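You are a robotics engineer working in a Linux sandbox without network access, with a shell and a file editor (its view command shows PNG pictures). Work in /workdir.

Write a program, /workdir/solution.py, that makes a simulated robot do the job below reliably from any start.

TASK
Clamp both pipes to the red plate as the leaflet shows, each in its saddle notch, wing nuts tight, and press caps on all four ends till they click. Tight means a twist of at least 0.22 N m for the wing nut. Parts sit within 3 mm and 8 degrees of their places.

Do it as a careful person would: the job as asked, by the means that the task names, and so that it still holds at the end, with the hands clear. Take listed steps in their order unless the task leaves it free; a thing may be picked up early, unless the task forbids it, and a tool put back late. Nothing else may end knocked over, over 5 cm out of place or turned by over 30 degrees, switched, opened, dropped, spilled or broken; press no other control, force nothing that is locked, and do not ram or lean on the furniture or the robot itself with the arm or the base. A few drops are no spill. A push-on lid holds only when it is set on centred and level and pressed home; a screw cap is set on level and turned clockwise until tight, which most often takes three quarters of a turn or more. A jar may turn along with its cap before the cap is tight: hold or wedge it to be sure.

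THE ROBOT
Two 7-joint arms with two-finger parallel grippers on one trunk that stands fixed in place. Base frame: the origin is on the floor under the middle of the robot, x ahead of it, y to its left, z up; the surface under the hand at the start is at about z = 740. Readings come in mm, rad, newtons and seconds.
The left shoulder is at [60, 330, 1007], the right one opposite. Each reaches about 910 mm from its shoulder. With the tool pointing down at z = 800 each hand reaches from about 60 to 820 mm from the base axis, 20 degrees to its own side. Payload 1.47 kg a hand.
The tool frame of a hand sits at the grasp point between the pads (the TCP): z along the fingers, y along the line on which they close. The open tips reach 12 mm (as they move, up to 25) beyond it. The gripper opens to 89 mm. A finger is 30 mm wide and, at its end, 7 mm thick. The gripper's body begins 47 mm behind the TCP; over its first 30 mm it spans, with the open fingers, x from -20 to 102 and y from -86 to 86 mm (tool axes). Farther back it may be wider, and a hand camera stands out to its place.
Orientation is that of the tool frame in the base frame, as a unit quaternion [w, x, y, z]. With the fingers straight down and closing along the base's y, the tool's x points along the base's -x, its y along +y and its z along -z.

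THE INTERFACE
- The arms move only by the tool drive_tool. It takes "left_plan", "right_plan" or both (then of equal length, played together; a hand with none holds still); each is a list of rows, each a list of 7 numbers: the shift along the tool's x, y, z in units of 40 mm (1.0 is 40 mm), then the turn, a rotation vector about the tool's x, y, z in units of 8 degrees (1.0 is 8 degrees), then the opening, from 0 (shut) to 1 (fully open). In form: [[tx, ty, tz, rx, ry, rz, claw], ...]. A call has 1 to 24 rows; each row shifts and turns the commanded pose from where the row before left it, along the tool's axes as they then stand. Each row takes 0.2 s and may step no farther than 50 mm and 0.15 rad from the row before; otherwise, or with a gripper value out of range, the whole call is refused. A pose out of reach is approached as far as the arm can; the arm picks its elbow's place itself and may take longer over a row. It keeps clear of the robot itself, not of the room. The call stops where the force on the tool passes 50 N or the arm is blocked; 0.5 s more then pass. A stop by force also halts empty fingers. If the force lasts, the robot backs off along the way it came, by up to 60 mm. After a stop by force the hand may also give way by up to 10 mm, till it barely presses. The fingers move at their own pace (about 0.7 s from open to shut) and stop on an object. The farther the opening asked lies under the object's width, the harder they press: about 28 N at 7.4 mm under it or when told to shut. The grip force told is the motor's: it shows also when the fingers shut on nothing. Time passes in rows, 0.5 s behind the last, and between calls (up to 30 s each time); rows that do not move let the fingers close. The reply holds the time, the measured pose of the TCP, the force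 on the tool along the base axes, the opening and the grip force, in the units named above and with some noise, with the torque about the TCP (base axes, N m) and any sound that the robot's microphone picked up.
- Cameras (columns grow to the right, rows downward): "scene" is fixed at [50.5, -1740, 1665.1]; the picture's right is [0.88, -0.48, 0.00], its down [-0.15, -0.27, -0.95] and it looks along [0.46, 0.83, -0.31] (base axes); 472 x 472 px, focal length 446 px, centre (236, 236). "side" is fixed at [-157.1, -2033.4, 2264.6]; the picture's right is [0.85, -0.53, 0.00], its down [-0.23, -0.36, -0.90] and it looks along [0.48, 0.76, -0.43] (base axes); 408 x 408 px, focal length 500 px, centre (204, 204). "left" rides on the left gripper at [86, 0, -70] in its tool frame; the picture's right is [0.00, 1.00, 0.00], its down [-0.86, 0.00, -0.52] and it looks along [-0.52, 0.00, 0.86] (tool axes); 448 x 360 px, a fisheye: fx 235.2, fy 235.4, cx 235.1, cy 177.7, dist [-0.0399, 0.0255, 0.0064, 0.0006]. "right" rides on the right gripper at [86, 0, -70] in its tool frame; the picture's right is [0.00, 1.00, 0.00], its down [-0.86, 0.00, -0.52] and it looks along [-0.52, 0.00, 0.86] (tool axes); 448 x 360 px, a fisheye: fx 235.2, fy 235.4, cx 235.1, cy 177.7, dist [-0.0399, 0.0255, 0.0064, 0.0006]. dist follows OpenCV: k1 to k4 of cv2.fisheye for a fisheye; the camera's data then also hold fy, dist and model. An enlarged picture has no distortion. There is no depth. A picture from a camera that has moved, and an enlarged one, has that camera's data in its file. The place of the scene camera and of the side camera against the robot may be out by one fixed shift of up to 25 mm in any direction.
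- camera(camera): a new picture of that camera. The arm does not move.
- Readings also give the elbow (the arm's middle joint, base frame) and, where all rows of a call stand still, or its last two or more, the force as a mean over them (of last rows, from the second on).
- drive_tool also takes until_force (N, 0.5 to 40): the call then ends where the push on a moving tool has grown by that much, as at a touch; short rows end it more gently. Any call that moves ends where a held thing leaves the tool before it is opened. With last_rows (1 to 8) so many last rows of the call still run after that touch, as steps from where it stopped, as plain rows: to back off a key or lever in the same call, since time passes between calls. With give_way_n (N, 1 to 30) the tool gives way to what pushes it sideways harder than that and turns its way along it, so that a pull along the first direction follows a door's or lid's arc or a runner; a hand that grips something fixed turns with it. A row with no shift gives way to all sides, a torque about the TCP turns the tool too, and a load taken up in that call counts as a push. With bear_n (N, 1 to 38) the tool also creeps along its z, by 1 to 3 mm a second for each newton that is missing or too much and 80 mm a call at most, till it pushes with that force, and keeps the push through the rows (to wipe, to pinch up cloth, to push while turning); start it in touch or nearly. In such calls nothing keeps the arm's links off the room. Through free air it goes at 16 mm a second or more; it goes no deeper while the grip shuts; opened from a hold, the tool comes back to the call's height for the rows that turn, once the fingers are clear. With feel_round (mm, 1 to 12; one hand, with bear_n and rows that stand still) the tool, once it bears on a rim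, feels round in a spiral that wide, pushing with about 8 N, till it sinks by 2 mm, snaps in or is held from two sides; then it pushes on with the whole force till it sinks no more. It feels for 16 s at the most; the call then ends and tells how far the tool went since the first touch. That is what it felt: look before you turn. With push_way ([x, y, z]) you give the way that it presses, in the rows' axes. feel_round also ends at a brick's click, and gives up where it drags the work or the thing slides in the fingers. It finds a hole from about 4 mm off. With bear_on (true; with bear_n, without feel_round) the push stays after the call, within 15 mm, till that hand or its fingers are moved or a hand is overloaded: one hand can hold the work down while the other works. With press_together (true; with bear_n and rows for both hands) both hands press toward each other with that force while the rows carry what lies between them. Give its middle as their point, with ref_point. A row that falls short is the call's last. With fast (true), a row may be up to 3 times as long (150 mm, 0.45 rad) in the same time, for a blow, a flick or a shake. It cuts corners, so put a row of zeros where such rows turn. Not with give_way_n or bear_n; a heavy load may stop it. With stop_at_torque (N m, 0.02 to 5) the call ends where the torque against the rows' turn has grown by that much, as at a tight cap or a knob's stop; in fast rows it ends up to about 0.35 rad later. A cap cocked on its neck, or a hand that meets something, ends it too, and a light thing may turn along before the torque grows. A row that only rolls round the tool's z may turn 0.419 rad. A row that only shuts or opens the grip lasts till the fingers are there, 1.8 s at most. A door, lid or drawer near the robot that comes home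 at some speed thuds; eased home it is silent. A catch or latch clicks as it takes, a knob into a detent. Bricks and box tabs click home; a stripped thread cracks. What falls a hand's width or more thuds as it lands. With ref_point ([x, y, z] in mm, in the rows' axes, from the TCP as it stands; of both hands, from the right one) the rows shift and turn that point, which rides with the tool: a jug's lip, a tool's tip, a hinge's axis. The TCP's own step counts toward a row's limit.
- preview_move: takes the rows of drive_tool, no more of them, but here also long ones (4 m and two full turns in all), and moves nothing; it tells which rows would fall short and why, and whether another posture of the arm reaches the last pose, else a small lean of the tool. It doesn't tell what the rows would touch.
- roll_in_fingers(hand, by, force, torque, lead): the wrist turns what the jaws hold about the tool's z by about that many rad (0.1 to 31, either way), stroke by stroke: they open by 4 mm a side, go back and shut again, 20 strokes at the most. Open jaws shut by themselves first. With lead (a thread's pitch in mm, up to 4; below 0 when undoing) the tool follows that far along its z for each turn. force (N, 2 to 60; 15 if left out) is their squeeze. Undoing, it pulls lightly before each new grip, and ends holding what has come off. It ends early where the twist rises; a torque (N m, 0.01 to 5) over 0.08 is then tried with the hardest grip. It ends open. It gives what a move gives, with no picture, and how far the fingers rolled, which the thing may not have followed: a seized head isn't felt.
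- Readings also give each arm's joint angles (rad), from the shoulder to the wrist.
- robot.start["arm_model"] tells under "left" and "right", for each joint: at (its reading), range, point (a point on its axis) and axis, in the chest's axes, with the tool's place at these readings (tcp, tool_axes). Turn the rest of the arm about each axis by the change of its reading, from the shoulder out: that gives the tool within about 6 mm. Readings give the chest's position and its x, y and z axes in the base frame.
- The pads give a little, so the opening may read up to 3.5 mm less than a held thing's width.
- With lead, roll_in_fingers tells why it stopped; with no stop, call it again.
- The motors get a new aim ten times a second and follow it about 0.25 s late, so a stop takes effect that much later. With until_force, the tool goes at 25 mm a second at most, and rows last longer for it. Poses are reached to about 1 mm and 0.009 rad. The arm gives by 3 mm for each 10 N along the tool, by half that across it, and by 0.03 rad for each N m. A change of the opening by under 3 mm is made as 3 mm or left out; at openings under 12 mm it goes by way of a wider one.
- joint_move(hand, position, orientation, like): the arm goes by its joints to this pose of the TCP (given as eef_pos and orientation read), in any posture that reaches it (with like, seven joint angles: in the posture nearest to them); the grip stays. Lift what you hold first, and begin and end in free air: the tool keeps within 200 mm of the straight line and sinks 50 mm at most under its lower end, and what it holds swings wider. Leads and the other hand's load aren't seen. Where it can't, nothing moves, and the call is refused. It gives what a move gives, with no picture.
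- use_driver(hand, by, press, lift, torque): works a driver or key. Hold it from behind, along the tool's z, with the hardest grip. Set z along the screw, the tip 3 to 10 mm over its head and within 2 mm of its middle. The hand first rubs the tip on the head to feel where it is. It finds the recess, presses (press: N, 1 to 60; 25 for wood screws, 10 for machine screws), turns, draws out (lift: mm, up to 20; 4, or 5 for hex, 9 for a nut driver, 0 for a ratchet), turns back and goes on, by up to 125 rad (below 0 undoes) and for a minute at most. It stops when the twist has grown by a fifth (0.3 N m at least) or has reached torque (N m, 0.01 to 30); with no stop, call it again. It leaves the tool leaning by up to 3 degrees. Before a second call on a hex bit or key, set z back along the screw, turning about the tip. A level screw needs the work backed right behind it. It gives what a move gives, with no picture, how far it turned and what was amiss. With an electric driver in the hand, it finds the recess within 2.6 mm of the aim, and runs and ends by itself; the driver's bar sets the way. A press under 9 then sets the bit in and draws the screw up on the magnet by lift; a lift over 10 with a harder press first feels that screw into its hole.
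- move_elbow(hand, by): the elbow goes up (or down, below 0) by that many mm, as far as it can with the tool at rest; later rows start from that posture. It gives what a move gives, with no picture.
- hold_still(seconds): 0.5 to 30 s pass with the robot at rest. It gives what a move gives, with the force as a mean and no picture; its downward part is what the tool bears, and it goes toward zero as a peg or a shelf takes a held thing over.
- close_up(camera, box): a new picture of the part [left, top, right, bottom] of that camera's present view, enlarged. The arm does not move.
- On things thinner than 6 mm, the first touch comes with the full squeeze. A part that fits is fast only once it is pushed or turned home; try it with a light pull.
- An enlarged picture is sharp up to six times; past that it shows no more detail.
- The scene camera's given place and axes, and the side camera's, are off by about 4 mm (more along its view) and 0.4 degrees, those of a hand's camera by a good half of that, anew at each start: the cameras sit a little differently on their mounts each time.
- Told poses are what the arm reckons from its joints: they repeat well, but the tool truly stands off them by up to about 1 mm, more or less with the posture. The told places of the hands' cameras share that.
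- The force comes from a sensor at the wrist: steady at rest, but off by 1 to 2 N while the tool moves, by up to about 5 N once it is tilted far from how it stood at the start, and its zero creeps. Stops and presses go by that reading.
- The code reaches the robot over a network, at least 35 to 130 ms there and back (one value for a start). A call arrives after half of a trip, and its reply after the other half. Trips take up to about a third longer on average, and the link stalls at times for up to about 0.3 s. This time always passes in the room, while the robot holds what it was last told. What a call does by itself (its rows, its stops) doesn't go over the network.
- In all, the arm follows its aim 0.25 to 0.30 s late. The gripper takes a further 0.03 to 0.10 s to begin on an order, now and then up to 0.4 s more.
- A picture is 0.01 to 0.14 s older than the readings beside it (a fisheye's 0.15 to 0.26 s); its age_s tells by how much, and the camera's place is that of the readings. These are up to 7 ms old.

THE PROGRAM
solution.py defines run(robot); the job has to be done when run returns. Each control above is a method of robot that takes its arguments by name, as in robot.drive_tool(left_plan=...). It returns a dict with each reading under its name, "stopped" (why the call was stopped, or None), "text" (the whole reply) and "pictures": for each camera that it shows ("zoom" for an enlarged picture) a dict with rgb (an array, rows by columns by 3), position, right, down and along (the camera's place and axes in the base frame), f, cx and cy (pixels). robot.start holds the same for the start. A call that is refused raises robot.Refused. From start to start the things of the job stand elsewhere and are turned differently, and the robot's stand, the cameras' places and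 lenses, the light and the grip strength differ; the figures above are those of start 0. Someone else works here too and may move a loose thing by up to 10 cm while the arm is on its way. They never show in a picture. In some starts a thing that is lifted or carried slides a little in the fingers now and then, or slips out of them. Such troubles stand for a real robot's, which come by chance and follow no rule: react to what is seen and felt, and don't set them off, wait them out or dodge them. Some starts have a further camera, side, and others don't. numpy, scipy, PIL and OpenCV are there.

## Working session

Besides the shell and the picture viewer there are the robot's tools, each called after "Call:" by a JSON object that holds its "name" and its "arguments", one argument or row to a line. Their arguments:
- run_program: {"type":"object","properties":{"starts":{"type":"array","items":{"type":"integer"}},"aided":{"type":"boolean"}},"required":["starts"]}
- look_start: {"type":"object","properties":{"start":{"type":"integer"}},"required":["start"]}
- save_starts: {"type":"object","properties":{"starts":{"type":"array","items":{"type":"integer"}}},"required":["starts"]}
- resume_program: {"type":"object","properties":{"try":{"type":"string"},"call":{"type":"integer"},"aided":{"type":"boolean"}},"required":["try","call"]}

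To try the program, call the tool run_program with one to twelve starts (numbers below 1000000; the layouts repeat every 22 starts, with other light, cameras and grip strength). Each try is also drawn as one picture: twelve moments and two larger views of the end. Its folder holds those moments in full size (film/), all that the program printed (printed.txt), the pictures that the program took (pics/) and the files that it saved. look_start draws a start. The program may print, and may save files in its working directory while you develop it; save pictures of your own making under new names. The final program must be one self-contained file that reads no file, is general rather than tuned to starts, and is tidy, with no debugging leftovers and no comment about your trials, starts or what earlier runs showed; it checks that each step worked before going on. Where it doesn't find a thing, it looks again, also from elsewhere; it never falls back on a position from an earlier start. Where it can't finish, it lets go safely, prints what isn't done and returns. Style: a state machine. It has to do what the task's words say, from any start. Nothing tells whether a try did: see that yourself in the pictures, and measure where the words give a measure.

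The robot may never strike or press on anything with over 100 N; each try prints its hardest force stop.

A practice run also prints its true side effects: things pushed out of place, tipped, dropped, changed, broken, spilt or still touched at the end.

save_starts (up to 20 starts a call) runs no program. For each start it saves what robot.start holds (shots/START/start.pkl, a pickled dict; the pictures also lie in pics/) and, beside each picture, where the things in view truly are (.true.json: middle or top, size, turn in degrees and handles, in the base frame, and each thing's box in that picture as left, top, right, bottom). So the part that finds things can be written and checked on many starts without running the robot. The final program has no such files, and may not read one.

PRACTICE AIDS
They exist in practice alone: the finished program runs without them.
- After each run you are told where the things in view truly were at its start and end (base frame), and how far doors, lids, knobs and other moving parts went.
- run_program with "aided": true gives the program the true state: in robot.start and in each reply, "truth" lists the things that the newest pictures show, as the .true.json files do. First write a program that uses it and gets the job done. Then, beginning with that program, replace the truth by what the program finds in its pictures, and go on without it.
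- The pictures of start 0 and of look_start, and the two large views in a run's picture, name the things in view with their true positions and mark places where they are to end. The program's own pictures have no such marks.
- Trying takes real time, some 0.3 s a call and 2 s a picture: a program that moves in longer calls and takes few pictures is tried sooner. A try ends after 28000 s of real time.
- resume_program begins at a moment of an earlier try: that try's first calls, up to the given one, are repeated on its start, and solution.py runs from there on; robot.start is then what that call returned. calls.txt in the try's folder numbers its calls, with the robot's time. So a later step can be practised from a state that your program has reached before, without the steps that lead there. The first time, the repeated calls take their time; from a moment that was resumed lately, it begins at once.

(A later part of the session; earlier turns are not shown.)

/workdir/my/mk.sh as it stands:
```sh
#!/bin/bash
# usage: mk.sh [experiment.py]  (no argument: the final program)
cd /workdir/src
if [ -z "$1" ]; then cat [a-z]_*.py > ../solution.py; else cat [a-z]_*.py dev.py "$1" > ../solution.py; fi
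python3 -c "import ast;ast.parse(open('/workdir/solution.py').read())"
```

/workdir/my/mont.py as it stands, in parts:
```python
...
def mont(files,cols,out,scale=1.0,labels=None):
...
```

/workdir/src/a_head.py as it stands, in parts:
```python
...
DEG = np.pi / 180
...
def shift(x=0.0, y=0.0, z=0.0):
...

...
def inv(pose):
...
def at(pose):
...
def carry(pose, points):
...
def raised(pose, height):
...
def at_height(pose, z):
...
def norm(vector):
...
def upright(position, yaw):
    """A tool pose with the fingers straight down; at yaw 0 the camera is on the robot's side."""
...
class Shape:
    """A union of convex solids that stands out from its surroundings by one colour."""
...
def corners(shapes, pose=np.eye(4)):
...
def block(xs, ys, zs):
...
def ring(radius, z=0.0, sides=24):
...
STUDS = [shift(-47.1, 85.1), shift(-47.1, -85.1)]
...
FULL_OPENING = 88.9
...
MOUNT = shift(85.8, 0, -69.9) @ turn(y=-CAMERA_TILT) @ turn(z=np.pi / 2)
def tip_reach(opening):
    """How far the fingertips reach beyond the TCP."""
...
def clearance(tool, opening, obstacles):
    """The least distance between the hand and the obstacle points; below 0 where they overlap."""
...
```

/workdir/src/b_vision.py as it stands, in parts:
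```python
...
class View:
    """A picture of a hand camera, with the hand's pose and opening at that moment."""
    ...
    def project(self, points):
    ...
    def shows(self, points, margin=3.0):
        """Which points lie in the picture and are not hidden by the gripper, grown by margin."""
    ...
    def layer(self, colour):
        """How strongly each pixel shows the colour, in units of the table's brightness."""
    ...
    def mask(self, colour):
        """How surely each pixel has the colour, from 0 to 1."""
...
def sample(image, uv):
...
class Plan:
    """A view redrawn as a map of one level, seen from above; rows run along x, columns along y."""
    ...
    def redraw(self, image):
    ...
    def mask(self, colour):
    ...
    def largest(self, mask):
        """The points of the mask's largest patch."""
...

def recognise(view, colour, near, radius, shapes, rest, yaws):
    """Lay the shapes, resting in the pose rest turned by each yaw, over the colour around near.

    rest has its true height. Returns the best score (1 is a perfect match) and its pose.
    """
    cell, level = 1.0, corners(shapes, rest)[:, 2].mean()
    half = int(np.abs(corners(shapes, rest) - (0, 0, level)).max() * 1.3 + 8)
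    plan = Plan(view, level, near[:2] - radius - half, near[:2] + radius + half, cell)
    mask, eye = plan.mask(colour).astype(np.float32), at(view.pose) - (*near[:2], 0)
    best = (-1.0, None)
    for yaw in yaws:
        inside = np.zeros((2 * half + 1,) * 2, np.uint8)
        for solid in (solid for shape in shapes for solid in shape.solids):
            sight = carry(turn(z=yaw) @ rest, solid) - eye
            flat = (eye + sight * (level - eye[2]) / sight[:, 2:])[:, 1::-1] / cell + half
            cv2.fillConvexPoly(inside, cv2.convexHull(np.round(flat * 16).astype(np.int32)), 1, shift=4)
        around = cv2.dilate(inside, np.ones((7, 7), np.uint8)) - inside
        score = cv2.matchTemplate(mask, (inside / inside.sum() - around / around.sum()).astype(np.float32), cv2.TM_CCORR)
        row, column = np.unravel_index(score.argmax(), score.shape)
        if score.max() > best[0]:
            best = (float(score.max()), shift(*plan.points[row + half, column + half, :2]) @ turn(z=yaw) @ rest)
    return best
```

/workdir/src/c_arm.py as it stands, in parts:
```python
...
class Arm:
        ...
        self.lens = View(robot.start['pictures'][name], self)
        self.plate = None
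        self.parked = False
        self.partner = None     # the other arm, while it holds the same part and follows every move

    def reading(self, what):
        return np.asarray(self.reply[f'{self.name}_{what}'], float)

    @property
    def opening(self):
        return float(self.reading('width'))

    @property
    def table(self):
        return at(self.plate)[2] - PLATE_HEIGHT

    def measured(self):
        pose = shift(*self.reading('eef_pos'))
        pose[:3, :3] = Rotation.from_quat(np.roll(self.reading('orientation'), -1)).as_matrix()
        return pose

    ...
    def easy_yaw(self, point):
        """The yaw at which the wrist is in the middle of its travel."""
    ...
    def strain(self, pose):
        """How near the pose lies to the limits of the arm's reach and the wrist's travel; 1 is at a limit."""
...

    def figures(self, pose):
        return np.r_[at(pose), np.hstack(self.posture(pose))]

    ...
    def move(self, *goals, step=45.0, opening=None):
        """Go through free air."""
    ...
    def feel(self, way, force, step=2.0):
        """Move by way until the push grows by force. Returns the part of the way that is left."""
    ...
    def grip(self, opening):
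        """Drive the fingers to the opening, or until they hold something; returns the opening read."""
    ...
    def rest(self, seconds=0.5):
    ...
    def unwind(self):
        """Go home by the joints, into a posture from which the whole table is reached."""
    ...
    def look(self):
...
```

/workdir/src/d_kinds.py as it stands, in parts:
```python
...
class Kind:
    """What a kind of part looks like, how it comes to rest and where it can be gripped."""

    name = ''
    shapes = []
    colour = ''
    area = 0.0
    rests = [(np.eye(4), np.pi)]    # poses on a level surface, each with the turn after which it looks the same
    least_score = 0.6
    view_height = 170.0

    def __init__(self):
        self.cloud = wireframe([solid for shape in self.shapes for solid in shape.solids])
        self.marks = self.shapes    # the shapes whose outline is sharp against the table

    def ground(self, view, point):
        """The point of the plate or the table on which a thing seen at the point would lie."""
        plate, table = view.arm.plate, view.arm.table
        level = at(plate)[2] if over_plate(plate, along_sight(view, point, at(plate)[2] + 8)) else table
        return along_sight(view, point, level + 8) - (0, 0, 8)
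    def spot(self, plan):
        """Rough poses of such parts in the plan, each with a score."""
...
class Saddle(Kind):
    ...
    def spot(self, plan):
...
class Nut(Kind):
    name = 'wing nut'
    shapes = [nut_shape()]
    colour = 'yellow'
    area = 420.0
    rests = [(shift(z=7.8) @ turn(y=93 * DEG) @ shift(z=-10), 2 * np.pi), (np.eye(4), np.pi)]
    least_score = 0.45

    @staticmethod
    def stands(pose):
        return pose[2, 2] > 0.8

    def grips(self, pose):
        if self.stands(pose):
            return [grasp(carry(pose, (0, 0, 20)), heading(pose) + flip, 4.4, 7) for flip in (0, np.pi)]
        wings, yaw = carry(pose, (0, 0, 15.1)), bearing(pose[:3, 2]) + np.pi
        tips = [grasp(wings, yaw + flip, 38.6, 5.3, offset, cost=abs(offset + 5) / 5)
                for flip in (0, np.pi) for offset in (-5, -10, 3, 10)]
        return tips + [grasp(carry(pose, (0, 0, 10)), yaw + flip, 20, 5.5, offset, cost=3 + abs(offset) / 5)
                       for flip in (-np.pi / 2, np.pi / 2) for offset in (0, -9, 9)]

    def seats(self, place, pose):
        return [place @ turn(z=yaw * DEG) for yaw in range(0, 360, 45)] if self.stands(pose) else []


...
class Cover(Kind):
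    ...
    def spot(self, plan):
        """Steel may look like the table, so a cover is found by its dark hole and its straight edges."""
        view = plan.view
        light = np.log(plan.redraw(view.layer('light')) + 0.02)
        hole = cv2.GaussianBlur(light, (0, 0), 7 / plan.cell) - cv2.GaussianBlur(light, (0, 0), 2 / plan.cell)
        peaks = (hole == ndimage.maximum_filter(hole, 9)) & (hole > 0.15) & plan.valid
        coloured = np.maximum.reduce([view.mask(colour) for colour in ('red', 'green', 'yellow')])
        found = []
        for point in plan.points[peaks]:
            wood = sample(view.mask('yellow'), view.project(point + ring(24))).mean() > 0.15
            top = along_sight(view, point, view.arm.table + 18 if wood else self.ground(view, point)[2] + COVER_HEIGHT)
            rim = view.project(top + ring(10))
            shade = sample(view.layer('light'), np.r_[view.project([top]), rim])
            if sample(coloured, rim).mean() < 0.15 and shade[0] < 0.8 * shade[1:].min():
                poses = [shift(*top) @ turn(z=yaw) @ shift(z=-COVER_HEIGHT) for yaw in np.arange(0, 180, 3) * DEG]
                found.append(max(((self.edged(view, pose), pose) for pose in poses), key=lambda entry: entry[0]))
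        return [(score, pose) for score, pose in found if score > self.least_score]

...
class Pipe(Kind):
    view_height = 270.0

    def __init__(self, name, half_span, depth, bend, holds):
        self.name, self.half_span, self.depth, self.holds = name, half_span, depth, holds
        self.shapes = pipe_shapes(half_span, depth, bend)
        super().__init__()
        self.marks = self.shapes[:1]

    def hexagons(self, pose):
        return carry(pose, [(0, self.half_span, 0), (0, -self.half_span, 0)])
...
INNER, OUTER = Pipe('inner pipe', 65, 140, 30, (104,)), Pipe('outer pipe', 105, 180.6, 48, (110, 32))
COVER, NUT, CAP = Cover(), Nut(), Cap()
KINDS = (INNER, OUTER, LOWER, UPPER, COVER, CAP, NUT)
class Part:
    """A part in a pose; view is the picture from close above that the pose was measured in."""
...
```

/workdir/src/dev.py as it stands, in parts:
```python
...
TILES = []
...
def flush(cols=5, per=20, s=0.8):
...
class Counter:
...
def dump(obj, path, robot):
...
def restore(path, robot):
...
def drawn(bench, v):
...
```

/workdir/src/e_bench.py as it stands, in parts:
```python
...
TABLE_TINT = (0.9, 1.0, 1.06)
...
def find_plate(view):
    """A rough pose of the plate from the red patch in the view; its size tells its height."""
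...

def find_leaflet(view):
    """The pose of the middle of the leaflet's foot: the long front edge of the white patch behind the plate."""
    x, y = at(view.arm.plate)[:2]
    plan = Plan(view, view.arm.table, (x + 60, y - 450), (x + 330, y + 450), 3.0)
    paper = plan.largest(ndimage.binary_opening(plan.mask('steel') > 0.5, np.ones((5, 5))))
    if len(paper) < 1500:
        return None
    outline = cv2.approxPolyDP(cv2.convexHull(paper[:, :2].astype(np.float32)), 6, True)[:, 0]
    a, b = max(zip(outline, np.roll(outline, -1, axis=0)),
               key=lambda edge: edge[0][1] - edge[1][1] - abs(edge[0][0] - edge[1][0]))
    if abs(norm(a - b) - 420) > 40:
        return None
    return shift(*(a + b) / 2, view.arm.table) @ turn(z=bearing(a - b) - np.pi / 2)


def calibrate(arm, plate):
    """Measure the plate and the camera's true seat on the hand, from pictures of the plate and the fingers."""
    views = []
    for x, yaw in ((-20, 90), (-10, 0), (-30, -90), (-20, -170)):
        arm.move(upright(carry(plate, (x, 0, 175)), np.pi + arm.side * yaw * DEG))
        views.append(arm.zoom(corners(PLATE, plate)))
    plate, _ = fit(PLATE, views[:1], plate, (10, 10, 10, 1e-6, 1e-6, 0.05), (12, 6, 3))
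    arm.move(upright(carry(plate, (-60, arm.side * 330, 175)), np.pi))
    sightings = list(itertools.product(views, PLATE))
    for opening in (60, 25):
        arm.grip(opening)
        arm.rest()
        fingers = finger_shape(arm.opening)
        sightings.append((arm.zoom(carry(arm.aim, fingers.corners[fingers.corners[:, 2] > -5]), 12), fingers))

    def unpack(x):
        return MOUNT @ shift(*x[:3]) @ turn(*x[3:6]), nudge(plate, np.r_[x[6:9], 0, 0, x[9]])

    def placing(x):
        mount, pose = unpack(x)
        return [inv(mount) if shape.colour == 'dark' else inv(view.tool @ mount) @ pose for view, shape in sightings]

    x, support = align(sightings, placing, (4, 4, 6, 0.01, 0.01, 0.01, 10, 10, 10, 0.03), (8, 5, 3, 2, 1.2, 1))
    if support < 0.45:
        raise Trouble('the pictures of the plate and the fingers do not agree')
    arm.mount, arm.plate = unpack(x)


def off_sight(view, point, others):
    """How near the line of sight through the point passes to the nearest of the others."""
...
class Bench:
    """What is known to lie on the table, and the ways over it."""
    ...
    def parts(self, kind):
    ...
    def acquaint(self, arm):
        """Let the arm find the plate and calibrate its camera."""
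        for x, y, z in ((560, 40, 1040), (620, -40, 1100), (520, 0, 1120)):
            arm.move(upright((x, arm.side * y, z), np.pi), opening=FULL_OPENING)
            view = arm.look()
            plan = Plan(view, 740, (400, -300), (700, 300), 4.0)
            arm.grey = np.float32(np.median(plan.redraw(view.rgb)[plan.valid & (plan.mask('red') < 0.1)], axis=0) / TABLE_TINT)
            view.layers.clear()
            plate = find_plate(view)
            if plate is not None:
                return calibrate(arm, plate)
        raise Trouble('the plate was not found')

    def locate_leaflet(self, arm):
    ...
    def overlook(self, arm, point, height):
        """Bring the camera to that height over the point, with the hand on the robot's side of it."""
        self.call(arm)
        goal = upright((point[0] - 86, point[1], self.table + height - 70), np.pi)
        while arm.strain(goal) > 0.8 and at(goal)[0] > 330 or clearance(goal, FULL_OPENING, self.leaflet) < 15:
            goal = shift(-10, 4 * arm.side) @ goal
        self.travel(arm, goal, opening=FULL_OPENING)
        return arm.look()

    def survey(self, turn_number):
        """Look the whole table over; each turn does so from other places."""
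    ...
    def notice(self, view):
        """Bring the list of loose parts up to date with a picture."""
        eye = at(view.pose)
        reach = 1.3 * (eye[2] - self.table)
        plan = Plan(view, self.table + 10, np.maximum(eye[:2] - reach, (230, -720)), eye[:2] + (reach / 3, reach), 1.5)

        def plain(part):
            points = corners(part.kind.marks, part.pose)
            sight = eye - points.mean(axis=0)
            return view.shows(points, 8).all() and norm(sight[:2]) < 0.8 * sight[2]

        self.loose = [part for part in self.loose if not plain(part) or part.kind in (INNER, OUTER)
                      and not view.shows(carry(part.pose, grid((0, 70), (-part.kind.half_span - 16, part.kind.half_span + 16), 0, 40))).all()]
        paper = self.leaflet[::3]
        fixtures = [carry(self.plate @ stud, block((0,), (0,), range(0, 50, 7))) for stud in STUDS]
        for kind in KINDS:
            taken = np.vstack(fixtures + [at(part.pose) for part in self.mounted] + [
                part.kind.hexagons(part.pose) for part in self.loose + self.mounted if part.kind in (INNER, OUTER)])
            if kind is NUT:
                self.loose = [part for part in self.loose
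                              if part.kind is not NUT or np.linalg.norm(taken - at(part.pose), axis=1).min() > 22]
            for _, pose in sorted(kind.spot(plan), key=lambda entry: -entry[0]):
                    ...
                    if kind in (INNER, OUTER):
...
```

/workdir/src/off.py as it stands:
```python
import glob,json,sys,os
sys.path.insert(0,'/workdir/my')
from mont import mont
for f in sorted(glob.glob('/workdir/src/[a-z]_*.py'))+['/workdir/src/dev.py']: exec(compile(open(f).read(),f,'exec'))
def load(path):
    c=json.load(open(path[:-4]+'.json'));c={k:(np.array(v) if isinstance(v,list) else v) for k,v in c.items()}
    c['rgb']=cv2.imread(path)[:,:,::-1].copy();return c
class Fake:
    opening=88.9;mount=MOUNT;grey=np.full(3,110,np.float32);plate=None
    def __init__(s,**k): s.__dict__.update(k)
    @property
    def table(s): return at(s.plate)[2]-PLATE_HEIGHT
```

Call:
{"name": "run_program", "arguments": {
  "starts": [0,1,2,3,4,5,6,7,8,9,10,11]
}}

```text
start 0: the program crashed; ended at 75 s after 44 calls; force stops 0; side effects: none; picture: runs/013_start0/film.png
truly, at the start (base frame, mm): 
truly, at the end (base frame, mm): 
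Traceback (most recent call last):
  File "solution.py", line 1181, in run
    b.acquaint(b.right); b.locate_leaflet(b.right)
                         ~~~~~~~~~~~~~~~~^^^^^^^^^
  File "solution.py", line 1018, in locate_leaflet
    raise Trouble('the leaflet was not found')
<run_path>.Trouble: the leaflet was not found

start 1: the program ran to its end; ended at 107 s after 59 calls; force stops 0; side effects: none; picture: runs/013_start1/film.png
truly, at the start (base frame, mm): 
truly, at the end (base frame, mm): 
plate [556.51 -49.93 767.19] rv [-0.  0. -0.] [557.71 -48.78 765.39] rv [ 0.   -0.    0.25] leaflet [ 692.7  -157.28  739.39] [695.71 266.71 739.39]
{'inner pipe': 1, 'outer pipe': 1, 'lower saddle': 2, 'upper saddle': 2, 'cover plate': 2, 'cap': 4, 'wing nut': 3} 59

start 2: the program crashed; ended at 76 s after 44 calls; force stops 0; side effects: none; picture: runs/013_start2/film.png
truly, at the start (base frame, mm): 
truly, at the end (base frame, mm): 
Traceback (most recent call last):
  File "solution.py", line 1181, in run
    b.acquaint(b.right); b.locate_leaflet(b.right)
                         ~~~~~~~~~~~~~~~~^^^^^^^^^
  File "solution.py", line 1018, in locate_leaflet
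    raise Trouble('the leaflet was not found')
<run_path>.Trouble: the leaflet was not found

start 3: the program crashed; ended at 73 s after 44 calls; force stops 0; side effects: none; picture: runs/013_start3/film.png
truly, at the start (base frame, mm): 
truly, at the end (base frame, mm): 
Traceback (most recent call last):
  File "solution.py", line 1181, in run
    b.acquaint(b.right); b.locate_leaflet(b.right)
                         ~~~~~~~~~~~~~~~~^^^^^^^^^
  File "solution.py", line 1018, in locate_leaflet
    raise Trouble('the leaflet was not found')
<run_path>.Trouble: the leaflet was not found

start 4: the program crashed; ended at 43 s after 24 calls; force stops 0; side effects: none; picture: runs/013_start4/film.png
truly, at the start (base frame, mm): 
truly, at the end (base frame, mm): 
Traceback (most recent call last):
  File "solution.py", line 1181, in run
    b.acquaint(b.right); b.locate_leaflet(b.right)
    ~~~~~~~~~~^^^^^^^^^
  File "solution.py", line 1001, in acquaint
    arm.move(upright((x, arm.side * y, z), np.pi), opening=FULL_OPENING)
    ~~~~~~~~^^^^^^^^^^^^^^^^^^^^^^^^^^^^^^^^^^^^^^^^^^^^^^^^^^^^^^^^^^^^
  File "solution.py", line 613, in move
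    raise Trouble(f'the {arm.name} arm fell short by {distance:.0f} mm and {angle / DEG:.0f} degrees')
<run_path>.Trouble: the right arm fell short by 39 mm and 0 degrees

start 5: the program ran to its end; ended at 108 s after 59 calls; force stops 0; side effects: none; picture: runs/013_start5/film.png
truly, at the start (base frame, mm): 
truly, at the end (base frame, mm): 
plate [608.68  49.78 767.23] rv [-0.   -0.   -0.06] [607.89  49.47 765.19] rv [-0.   -0.   -0.25] leaflet [ 778.87 -150.51  739.19] [772.9  273.45 739.19]
{'inner pipe': 1, 'outer pipe': 1, 'lower saddle': 2, 'upper saddle': 2, 'cover plate': 2, 'cap': 4, 'wing nut': 2} 59

start 6: the program crashed; ended at 14 s after 5 calls; force stops 0; side effects: none; picture: runs/013_start6/film.png
truly, at the start (base frame, mm): 
truly, at the end (base frame, mm): 
Traceback (most recent call last):
  File "solution.py", line 1180, in run
    b.acquaint(b.left); b.left.move(b.left.home); b.left.unwind()
    ~~~~~~~~~~^^^^^^^^
  File "solution.py", line 1008, in acquaint
    return calibrate(arm, plate)
  File "solution.py", line 941, in calibrate
    arm.move(upright(carry(plate, (x, 0, 175)), np.pi + arm.side * yaw * DEG))
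    ~~~~~~~~^^^^^^^^^^^^^^^^^^^^^^^^^^^^^^^^^^^^^^^^^^^^^^^^^^^^^^^^^^^^^^^^^^
  File "solution.py", line 613, in move
    raise Trouble(f'the {arm.name} arm fell short by {distance:.0f} mm and {angle / DEG:.0f} degrees')
<run_path>.Trouble: the left arm fell short by 22 mm and 9 degrees

start 7: the program crashed; ended at 77 s after 44 calls; force stops 0; side effects: none; picture: runs/013_start7/film.png
truly, at the start (base frame, mm): 
truly, at the end (base frame, mm): 
Traceback (most recent call last):
  File "solution.py", line 1181, in run
    b.acquaint(b.right); b.locate_leaflet(b.right)
                         ~~~~~~~~~~~~~~~~^^^^^^^^^
  File "solution.py", line 1018, in locate_leaflet
    raise Trouble('the leaflet was not found')
<run_path>.Trouble: the leaflet was not found

start 8: the program crashed; ended at 72 s after 44 calls; force stops 0; side effects: none; picture: runs/013_start8/film.png
truly, at the start (base frame, mm): 
truly, at the end (base frame, mm): 
Traceback (most recent call last):
  File "solution.py", line 1181, in run
    b.acquaint(b.right); b.locate_leaflet(b.right)
                         ~~~~~~~~~~~~~~~~^^^^^^^^^
  File "solution.py", line 1018, in locate_leaflet
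    raise Trouble('the leaflet was not found')
<run_path>.Trouble: the leaflet was not found

start 9: the program crashed; ended at 70 s after 41 calls; force stops 0; side effects: none; picture: runs/013_start9/film.png
truly, at the start (base frame, mm): 
truly, at the end (base frame, mm): 
Traceback (most recent call last):
  File "solution.py", line 1181, in run
    b.acquaint(b.right); b.locate_leaflet(b.right)
                         ~~~~~~~~~~~~~~~~^^^^^^^^^
  File "solution.py", line 1013, in locate_leaflet
    arm.move(upright(carry(arm.plate, (x, y, 310)), np.pi - arm.side * 170 * DEG), opening=FULL_OPENING)
    ~~~~~~~~^^^^^^^^^^^^^^^^^^^^^^^^^^^^^^^^^^^^^^^^^^^^^^^^^^^^^^^^^^^^^^^^^^^^^^^^^^^^^^^^^^^^^^^^^^^^
  File "solution.py", line 613, in move
    raise Trouble(f'the {arm.name} arm fell short by {distance:.0f} mm and {angle / DEG:.0f} degrees')
<run_path>.Trouble: the right arm fell short by 75 mm and 0 degrees

start 10: the program crashed; ended at 76 s after 44 calls; force stops 0; side effects: none; picture: runs/013_start10/film.png
truly, at the start (base frame, mm): 
truly, at the end (base frame, mm): 
Traceback (most recent call last):
  File "solution.py", line 1181, in run
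    b.acquaint(b.right); b.locate_leaflet(b.right)
                         ~~~~~~~~~~~~~~~~^^^^^^^^^
  File "solution.py", line 1018, in locate_leaflet
    raise Trouble('the leaflet was not found')
<run_path>.Trouble: the leaflet was not found

start 11: the program ran to its end; ended at 108 s after 59 calls; force stops 0; side effects: none; picture: runs/013_start11/film.png
truly, at the start (base frame, mm): 
truly, at the end (base frame, mm): 
plate [556.87  -0.86 767.32] rv [ 0.   -0.   -0.13] [556.98  -0.01 765.9 ] rv [ 0.   -0.   -0.05] leaflet [ 779.28 -199.61  739.9 ] [703.69 217.6  739.9 ]
{'inner pipe': 1, 'outer pipe': 1, 'lower saddle': 2, 'upper saddle': 2, 'cover plate': 5, 'cap': 4, 'wing nut': 2} 59
```

```bash
cd /workdir/src; cat > t.py <<'EOF'
exec(open('off.py').read())
ims=[]
for s in (0,2,3,7,8,10):
    f=sorted(glob.glob(f'/workdir/runs/013_start{s}/pics/*_right.png'))[-3]
    v=View(load(f),Fake()); v.arm.grey=np.float32(np.median(v.rgb[20:200].reshape(-1,3),axis=0))
    ims.append(v.rgb[:,:,::-1])
mont(ims,3,'/workdir/my/a.png')
EOF
python3 t.py
```

```text
(no output)
```

View /workdir/my/a.png

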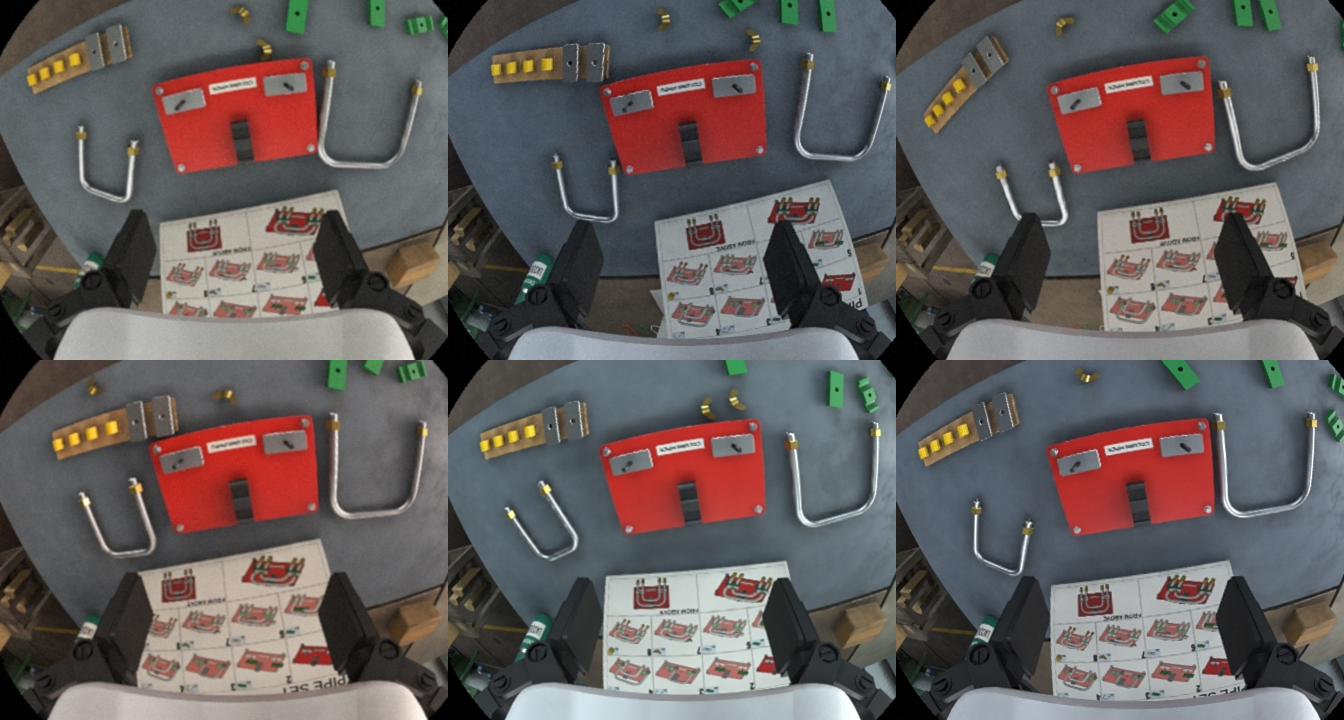

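View /workdir/runs/013_start11/tiles00.png

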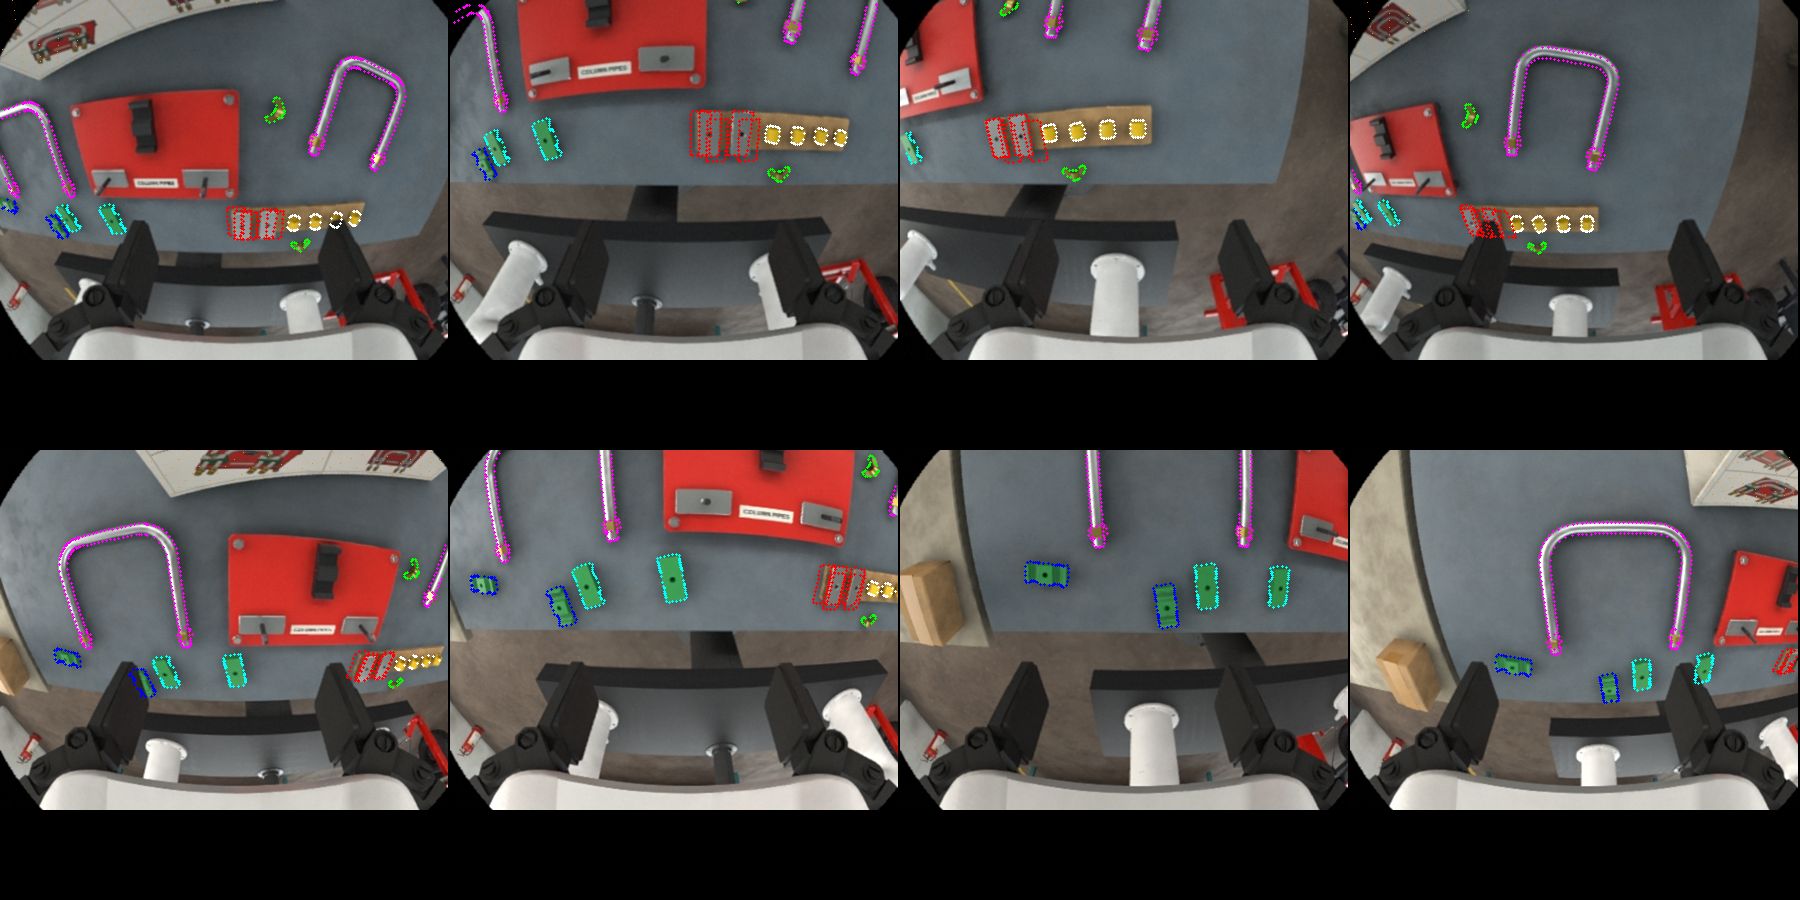

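```bash
cd /workdir; grep -h calibrated runs/010_start*/printed.txt runs/009_start*/printed.txt; cd src; cat > t.py <<'EOF'
exec(open('off.py').read())
ims=[]
for s in (0,2,3,7,8,10):
    fs=sorted(glob.glob(f'/workdir/runs/013_start{s}/pics/*_right.png'))
    a=Fake(); view=View(load(fs[1]),a)
    plan = Plan(view, 740, (400, -300), (700, 300), 4.0)
    a.grey = np.float32(np.median(plan.redraw(view.rgb)[plan.valid & (plan.mask('red') < 0.1)], axis=0) / TABLE_TINT); view.layers.clear()
    a.plate=find_plate(view)
    v=View(load(fs[-3]),a); x,y=at(a.plate)[:2]
    plan = Plan(v, a.table, (x + 60, y - 450), (x + 330, y + 450), 3.0)
    ims.append(cv2.merge([np.uint8(np.clip(plan.redraw(v.layer('steel'))*plan.valid*128,0,255))]*3)[::-1,::-1])
    ims.append(cv2.merge([np.uint8(plan.mask('steel')*255)]*3)[::-1,::-1])
mont(ims,4,'/workdir/my/a.png',1.3)
for s in (1,11):
    b,views=restore(f'/workdir/runs/013_start{s}/bench.pkl',None)
    print([(p.kind.name,at(p.pose)) for p in b.loose if p.kind in (COVER,NUT)])
    for view in views:
        eye=at(view.pose);reach = 1.3 * (eye[2] - b.table)
        plan = Plan(view, b.table + 10, np.maximum(eye[:2] - reach, (230, -720)), eye[:2] + (reach / 3, reach), 1.5)
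        print(eye.round(),[(k.name[0],round(sc,2),at(T)[:2].round().tolist()) for k in (COVER,) for sc,T in k.spot(plan) if at(T)[0]<500])
EOF
python3 t.py
```

```text
right calibrated [ 0.69  2.42 -3.98] [-0.08 -0.22 -0.02] [606.16   1.23 766.21] -0.17 0.63
left calibrated [ 0.79  0.65 -3.98] [-0.13 -0.4   0.38] [607.26   0.83 766.79] 0.19 0.81
right calibrated [-0.42 -0.74 -0.69] [-0.3   0.17  0.09] [557.74 -47.99 765.48] 0.05 0.65
left calibrated [ 0.31  0.74 -1.58] [-0.11  0.17 -0.14] [556.14 -50.24 767.19] -0.07 0.84
right calibrated [ 0.48 -1.73  0.81] [ 0.49  0.04 -0.08] [607.45 -99.19 765.68] 0.22 0.63
left calibrated [-0.28  2.57  1.62] [-0.15 -0.13  0.07] [607.81 -98.18 766.68] -0.1 0.57
right calibrated [ 0.98 -1.73 -0.29] [-0.1  -0.09  0.08] [556.72   1.34 766.97] -0.21 0.82
left calibrated [ 0.33 -1.77  0.21] [-0.14 -0.27 -0.23] [556.77   1.23 767.86] -0.25 0.73
[('cover plate', array([ 458.24, -268.16,  739.39])), ('cover plate', array([ 480.09, -319.91,  752.89])), ('wing nut', array([ 516.66, -341.81,  749.52])), ('wing nut', array([450.68, -29.15, 749.52])), ('wing nut', array([ 334.29, -121.81,  749.52]))]
[ 696. -179. 1075.] [('c', 0.95, [452.0, -279.0]), ('c', 0.96, [481.0, -319.0])]
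[ 517. -158. 1076.] [('c', 0.99, [462.0, -274.0]), ('c', 0.96, [481.0, -319.0])]
[ 516. -420. 1077.] [('c', 1.0, [458.0, -268.0]), ('c', 1.0, [480.0, -318.0])]
[ 697. -418. 1076.] [('c', 0.98, [449.0, -270.0]), ('c', 1.0, [480.0, -320.0])]
[ 697.   81. 1079.] []
[ 517.   60. 1079.] []
[ 515.  320. 1078.] []
[ 696.  320. 1079.] []
[('cover plate', array([ 395.43, -131.58,  739.9 ])), ('cover plate', array([ 401.92, -189.69,  753.4 ])), ('wing nut', array([ 320.1 , -272.08,  748.23])), ('wing nut', array([ 608.82, -198.57,  748.23])), ('cover plate', array([ 385.26, -157.06,  741.32])), ('cover plate', array([ 386.79, -207.4 ,  741.32])), ('cover plate', array([ 400.83, -144.56,  754.82]))]
[ 700. -127. 1077.] [('c', 1.0, [387.0, -144.0]), ('c', 1.0, [401.0, -192.0])]
[ 519. -109. 1076.] [('c', 0.92, [400.0, -144.0]), ('c', 0.93, [402.0, -191.0])]
[ 519. -368. 1077.] [('c', 1.0, [395.0, -132.0]), ('c', 1.0, [402.0, -190.0])]
[ 699. -368. 1076.] [('c', 0.87, [388.0, -132.0])]
[ 692.  127. 1075.] [('c', 1.0, [385.0, -157.0]), ('c', 0.84, [387.0, -207.0])]
[ 512.  108. 1074.] [('c', 0.98, [401.0, -145.0]), ('c', 0.76, [402.0, -193.0])]
[ 513.  367. 1075.] []
[ 693.  366. 1074.] []
```

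View /workdir/my/a.png

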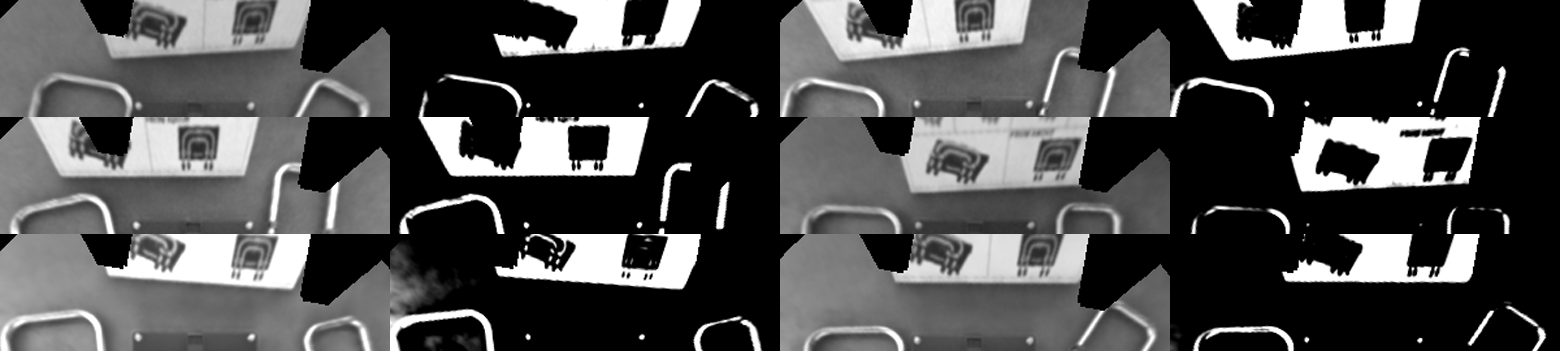

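```bash
cd /workdir/src; cat > t.py <<'EOF'
exec(open('off.py').read())
for s in (0,2,3,7,8,10):
    fs=sorted(glob.glob(f'/workdir/runs/013_start{s}/pics/*_right.png'))
    a=Fake(); view=View(load(fs[1]),a)
    plan = Plan(view, 740, (400, -300), (700, 300), 4.0)
    a.grey = np.float32(np.median(plan.redraw(view.rgb)[plan.valid & (plan.mask('red') < 0.1)], axis=0) / TABLE_TINT); view.layers.clear()
    a.plate=find_plate(view)
    v=View(load(fs[-3]),a); x,y=at(a.plate)[:2]
    plan = Plan(v, a.table, (x + 60, y - 450), (x + 330, y + 450), 3.0)
    paper = plan.largest(ndimage.binary_opening(plan.mask('steel') > 0.5, np.ones((5, 5))))
    print(at(a.plate),len(paper),cv2.approxPolyDP(cv2.convexHull(paper[:, :2].astype(np.float32)), 6, True)[:, 0].round().tolist())
EOF
python3 t.py
```

```text
[607.97   1.03 765.49] 1731 [[935.0, 82.0], [815.0, 43.0], [824.0, -86.0], [935.0, -92.0]]
[ 556.6  -101.6   770.55] 2932 [[884.0, 282.0], [866.0, 282.0], [749.0, 207.0], [776.0, -69.0], [884.0, -54.0]]
[560.94  -0.97 768.02] 1702 [[888.0, 137.0], [756.0, 179.0], [756.0, 29.0], [876.0, 38.0]]
[611.24 -49.94 770.5 ] 4563 [[833.0, 115.0], [770.0, 94.0], [782.0, -185.0], [893.0, -308.0], [938.0, -314.0], [935.0, 85.0]]
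[556.93 -51.01 765.49] 3513 [[794.0, 150.0], [761.0, -279.0], [824.0, -309.0], [884.0, -315.0], [884.0, -0.0], [806.0, 150.0]]
[608.97 -51.01 770.48] 2067 [[936.0, -159.0], [936.0, -18.0], [846.0, 132.0], [834.0, 132.0], [828.0, -150.0]]
```

```bash
cd /workdir/src; python3 - <<'EOF'
s=open('b_vision.py').read()
s=s.replace("def recognise(view, colour, near, radius, shapes, rest, yaws):","def recognise(view, colour, near, radius, shapes, rest, yaws, cell=1.0):")
s=s.replace("""    cell, level = 1.0, corners(shapes, rest)[:, 2].mean()
    half = int(np.abs(corners(shapes, rest) - (0, 0, level)).max() * 1.3 + 8)
    plan = Plan(view, level, near[:2] - radius - half, near[:2] + radius + half, cell)
""","""    level = corners(shapes, rest)[:, 2].mean()
    half = int(np.abs(corners(shapes, rest) - (0, 0, level)).max() * 1.3 / cell + 8)
    plan = Plan(view, level, near[:2] - radius - half * cell, near[:2] + radius + half * cell, cell)
""")
open('b_vision.py','w').write(s)

s=open('d_kinds.py').read()
s=s.replace("wood = sample(view.mask('yellow'), view.project(point + ring(24))).mean() > 0.15","wood = sample(view.mask('yellow'), view.project(point + np.r_[ring(22), ring(30)])).mean() > 0.04")
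open('d_kinds.py','w').write(s)

s=open('c_arm.py').read()
s=s.replace('''    def figures(self''','''    def within_reach(self, pose):
        """The pose, drawn toward the shoulder as far as it takes."""
        while self.strain(pose) > 0.8 and norm(at(pose)[:2] - self.shoulder) > 450:
            pose = shift(*0.01 * (self.shoulder - at(pose)[:2])) @ pose
        return pose

    def figures(self''')
open('c_arm.py','w').write(s)

s=open('e_bench.py').read()
a=s.index('def find_leaflet');b=s.index('def calibrate')
s=s[:a]+'''def find_leaflet(view):
    """The pose of the middle of the leaflet's foot, from the white margin along it."""
    margin = [Shape('steel', [block((0, 15), (-212, 212), (0,))])]
    score, foot = recognise(view, 'steel', carry(view.arm.plate, (150, 0, 0)), np.array([110, 250]), margin,
                            shift(z=view.arm.table), np.arange(-16, 17, 2) * DEG, 3.0)
    return foot if score > 0.3 else None


'''+s[b:]
s=s.replace('''    for x, yaw in ((-20, 90), (-10, 0), (-30, -90), (-20, -170)):
        arm.move(upright(carry(plate, (x, 0, 175)), np.pi + arm.side * yaw * DEG))
''','''    for twist in (130, 45, -45, -130):
        point = carry(plate, (-20, 0, 175))
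        arm.move(arm.within_reach(upright(point, arm.easy_yaw(point) + arm.side * twist * DEG)))
''')
s=s.replace('''        for x, y, z in ((560, 40, 1040), (620, -40, 1100), (520, 0, 1120)):
            arm.move(upright((x, arm.side * y, z), np.pi), opening=FULL_OPENING)
''','''        for x, y, z in ((600, 110, 1070), (540, 0, 1040), (650, 220, 1060)):
            arm.move(arm.within_reach(upright((x, arm.side * y, z), np.pi)), opening=FULL_OPENING)
''')
s=s.replace('''            arm.move(upright(carry(arm.plate, (x, y, 310)), np.pi - arm.side * 170 * DEG), opening=FULL_OPENING)
''','''            point = carry(arm.plate, (x, y, 310))
            arm.move(arm.within_reach(upright(point, arm.easy_yaw(point) - arm.side * 130 * DEG)), opening=FULL_OPENING)
''')
s=s.replace('''        goal = upright((point[0] - 86, point[1], self.table + height - 70), np.pi)
        while arm.strain(goal) > 0.8 and at(goal)[0] > 330 or clearance(goal, FULL_OPENING, self.leaflet) < 15:
            goal = shift(-10, 4 * arm.side) @ goal
''','''        goal = arm.within_reach(upright((point[0] - 86, point[1], self.table + height - 70), np.pi))
        while clearance(goal, FULL_OPENING, self.leaflet) < 15:
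            goal = shift(-10) @ goal
''')
a=s.index('        self.loose = [part for part in self.loose if not plain')
s=s[:a]+'''        self.loose = [part for part in self.loose if not plain(part)]
        for kind in KINDS:
            for _, pose in sorted(kind.spot(plan), key=lambda entry: -entry[0]):
                part = Part(kind, pose)
                known = any(type(other.kind) is type(kind) and norm(other.middle - part.middle) < kind.spacing
                            for other in self.loose)
                if not known and off_sight(view, part.middle, self.lookalikes(kind)) > 14:
                    self.loose.append(part)
        self.loose = [part for part in self.loose
                      if part.kind is not NUT or cKDTree(self.lookalikes(NUT)).query(part.middle)[0] > 20]

    def lookalikes(self, kind):
        """Points on things that might be mistaken for a loose part of that kind."""
        points = [self.leaflet] + [carry(self.plate @ stud, block((0,), (0,), range(0, 50, 7))) for stud in STUDS]
        points += [part.middle for part in self.mounted + (self.parts(CAP) if kind is NUT else [])]
        if kind in (NUT, CAP):
            points += [part.kind.hexagons(part.pose) for part in self.loose + self.mounted if part.kind in (INNER, OUTER)]
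        return np.vstack(points)
'''
s=s.replace('''            points = corners(part.kind.marks, part.pose)
            sight = eye - points.mean(axis=0)
            return view.shows(points, 8).all() and norm(sight[:2]) < 0.8 * sight[2]
''','''            sight = eye - part.middle
            return view.shows(carry(part.pose, part.kind.telling), 8).all() and norm(sight[:2]) < 0.8 * sight[2]
''')
open('e_bench.py','w').write(s)

s=open('d_kinds.py').read()
s=s.replace('''    view_height = 170.0

''','''    spacing = 25.0                  # the least distance between two such parts
    view_height = 170.0

''')
s=s.replace('''        self.marks = self.shapes    # the shapes whose outline is sharp against the table
''','''        self.marks = self.shapes                # the shapes whose outline is sharp against the table
        self.telling = corners(self.shapes)     # what has to show for the part to be spotted
''')
s=s.replace('''    view_height = 270.0
''','''    spacing = 2000.0
    view_height = 270.0
''')
s=s.replace('''        self.marks = self.shapes[:1]
''','''        self.marks = self.shapes[:1]
        self.telling = block((-10, 70), (-half_span - 16, half_span + 16), (0,))
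''')
s=s.replace("known = ","known = ")
s=s.replace('''    least_score = 0.45
''','''    least_score = 0.45
    spacing = 16.0
''')
s+='''
    @property
    def middle(self):
        return corners(self.kind.marks, self.pose).mean(axis=0)
'''
open('d_kinds.py','w').write(s)
s=open('e_bench.py').read()
s=s.replace("known = any(type(other.kind) is type(kind) and norm","known = any(other.kind.shapes_like(kind) and norm") if False else s
s=s.replace("known = any(type(other.kind) is type(kind) and norm(other.middle - part.middle) < kind.spacing","known = any(norm(other.middle - part.middle) < (kind.spacing if other.kind is kind else 12)")
open('e_bench.py','w').write(s)
s=open('dev.py').read()
s+='''
import traceback
def guarded(body):
    def run(robot):
        robot = Counter(robot)
        try: body(robot)
        except Exception as e:
            tb = traceback.extract_tb(e.__traceback__); print('EXC', type(e).__name__, str(e)[:200], [f'{f.name}:{f.lineno}' for f in tb[-4:]])
        finally: flush(**FLUSH)
    return run
FLUSH = {}
'''
open('dev.py','w').write(s)
EOF
cat > x4.py <<'EOF'
FLUSH.update(cols=4, per=12, s=1.0)
def touch(arm):
    arm.grip(20)
    T = upright(carry(arm.plate, (-20, arm.side * 45, 100)), np.pi); T = arm.within_reach(T); arm.move(T)
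    T = at_height(T, at(arm.plate)[2] + tip_reach(20) + 6); arm.move(T)
    arm.feel((0, 0, -10), 4, 1); arm.rest()
    f = arm.reply.get(arm.name + '_mean force', arm.reply[arm.name + '_contact_force'])[2]
    z = at(arm.look().tool)[2] - tip_reach(20) + 0.3 * f
    print(arm.name, 'touch', round(z, 2), 'vision', round(at(arm.plate)[2], 2), 'diff', round(z - at(arm.plate)[2], 2), 'f', f, 'mount', at(inv(MOUNT) @ arm.mount), 'w', arm.opening)
    arm.move(raised(T, 120))
@guarded
def run(robot):
    b = Bench(robot)
    b.right.unwind(); b.left.unwind()
    b.acquaint(b.left); touch(b.left); b.left.move(b.left.home); b.left.unwind()
    b.acquaint(b.right); touch(b.right); b.locate_leaflet(b.right)
    TILES.clear()
    views = [b.right.look()]
    notice = b.notice
    def noting(v): notice(v); views.append(v)
    b.notice = noting
    b.survey(0); del b.notice
    for v in views: TILES.append(drawn(b, v))
    print([len(b.parts(k)) for k in KINDS], robot.n, 'leaflet', (b.leaflet[0] - at(b.plate)).round(), (b.leaflet[71] - at(b.plate)).round())
    dump((b, views), 'bench.pkl', robot)
EOF
bash ../my/mk.sh x4.py
```

```text
(no output)
```

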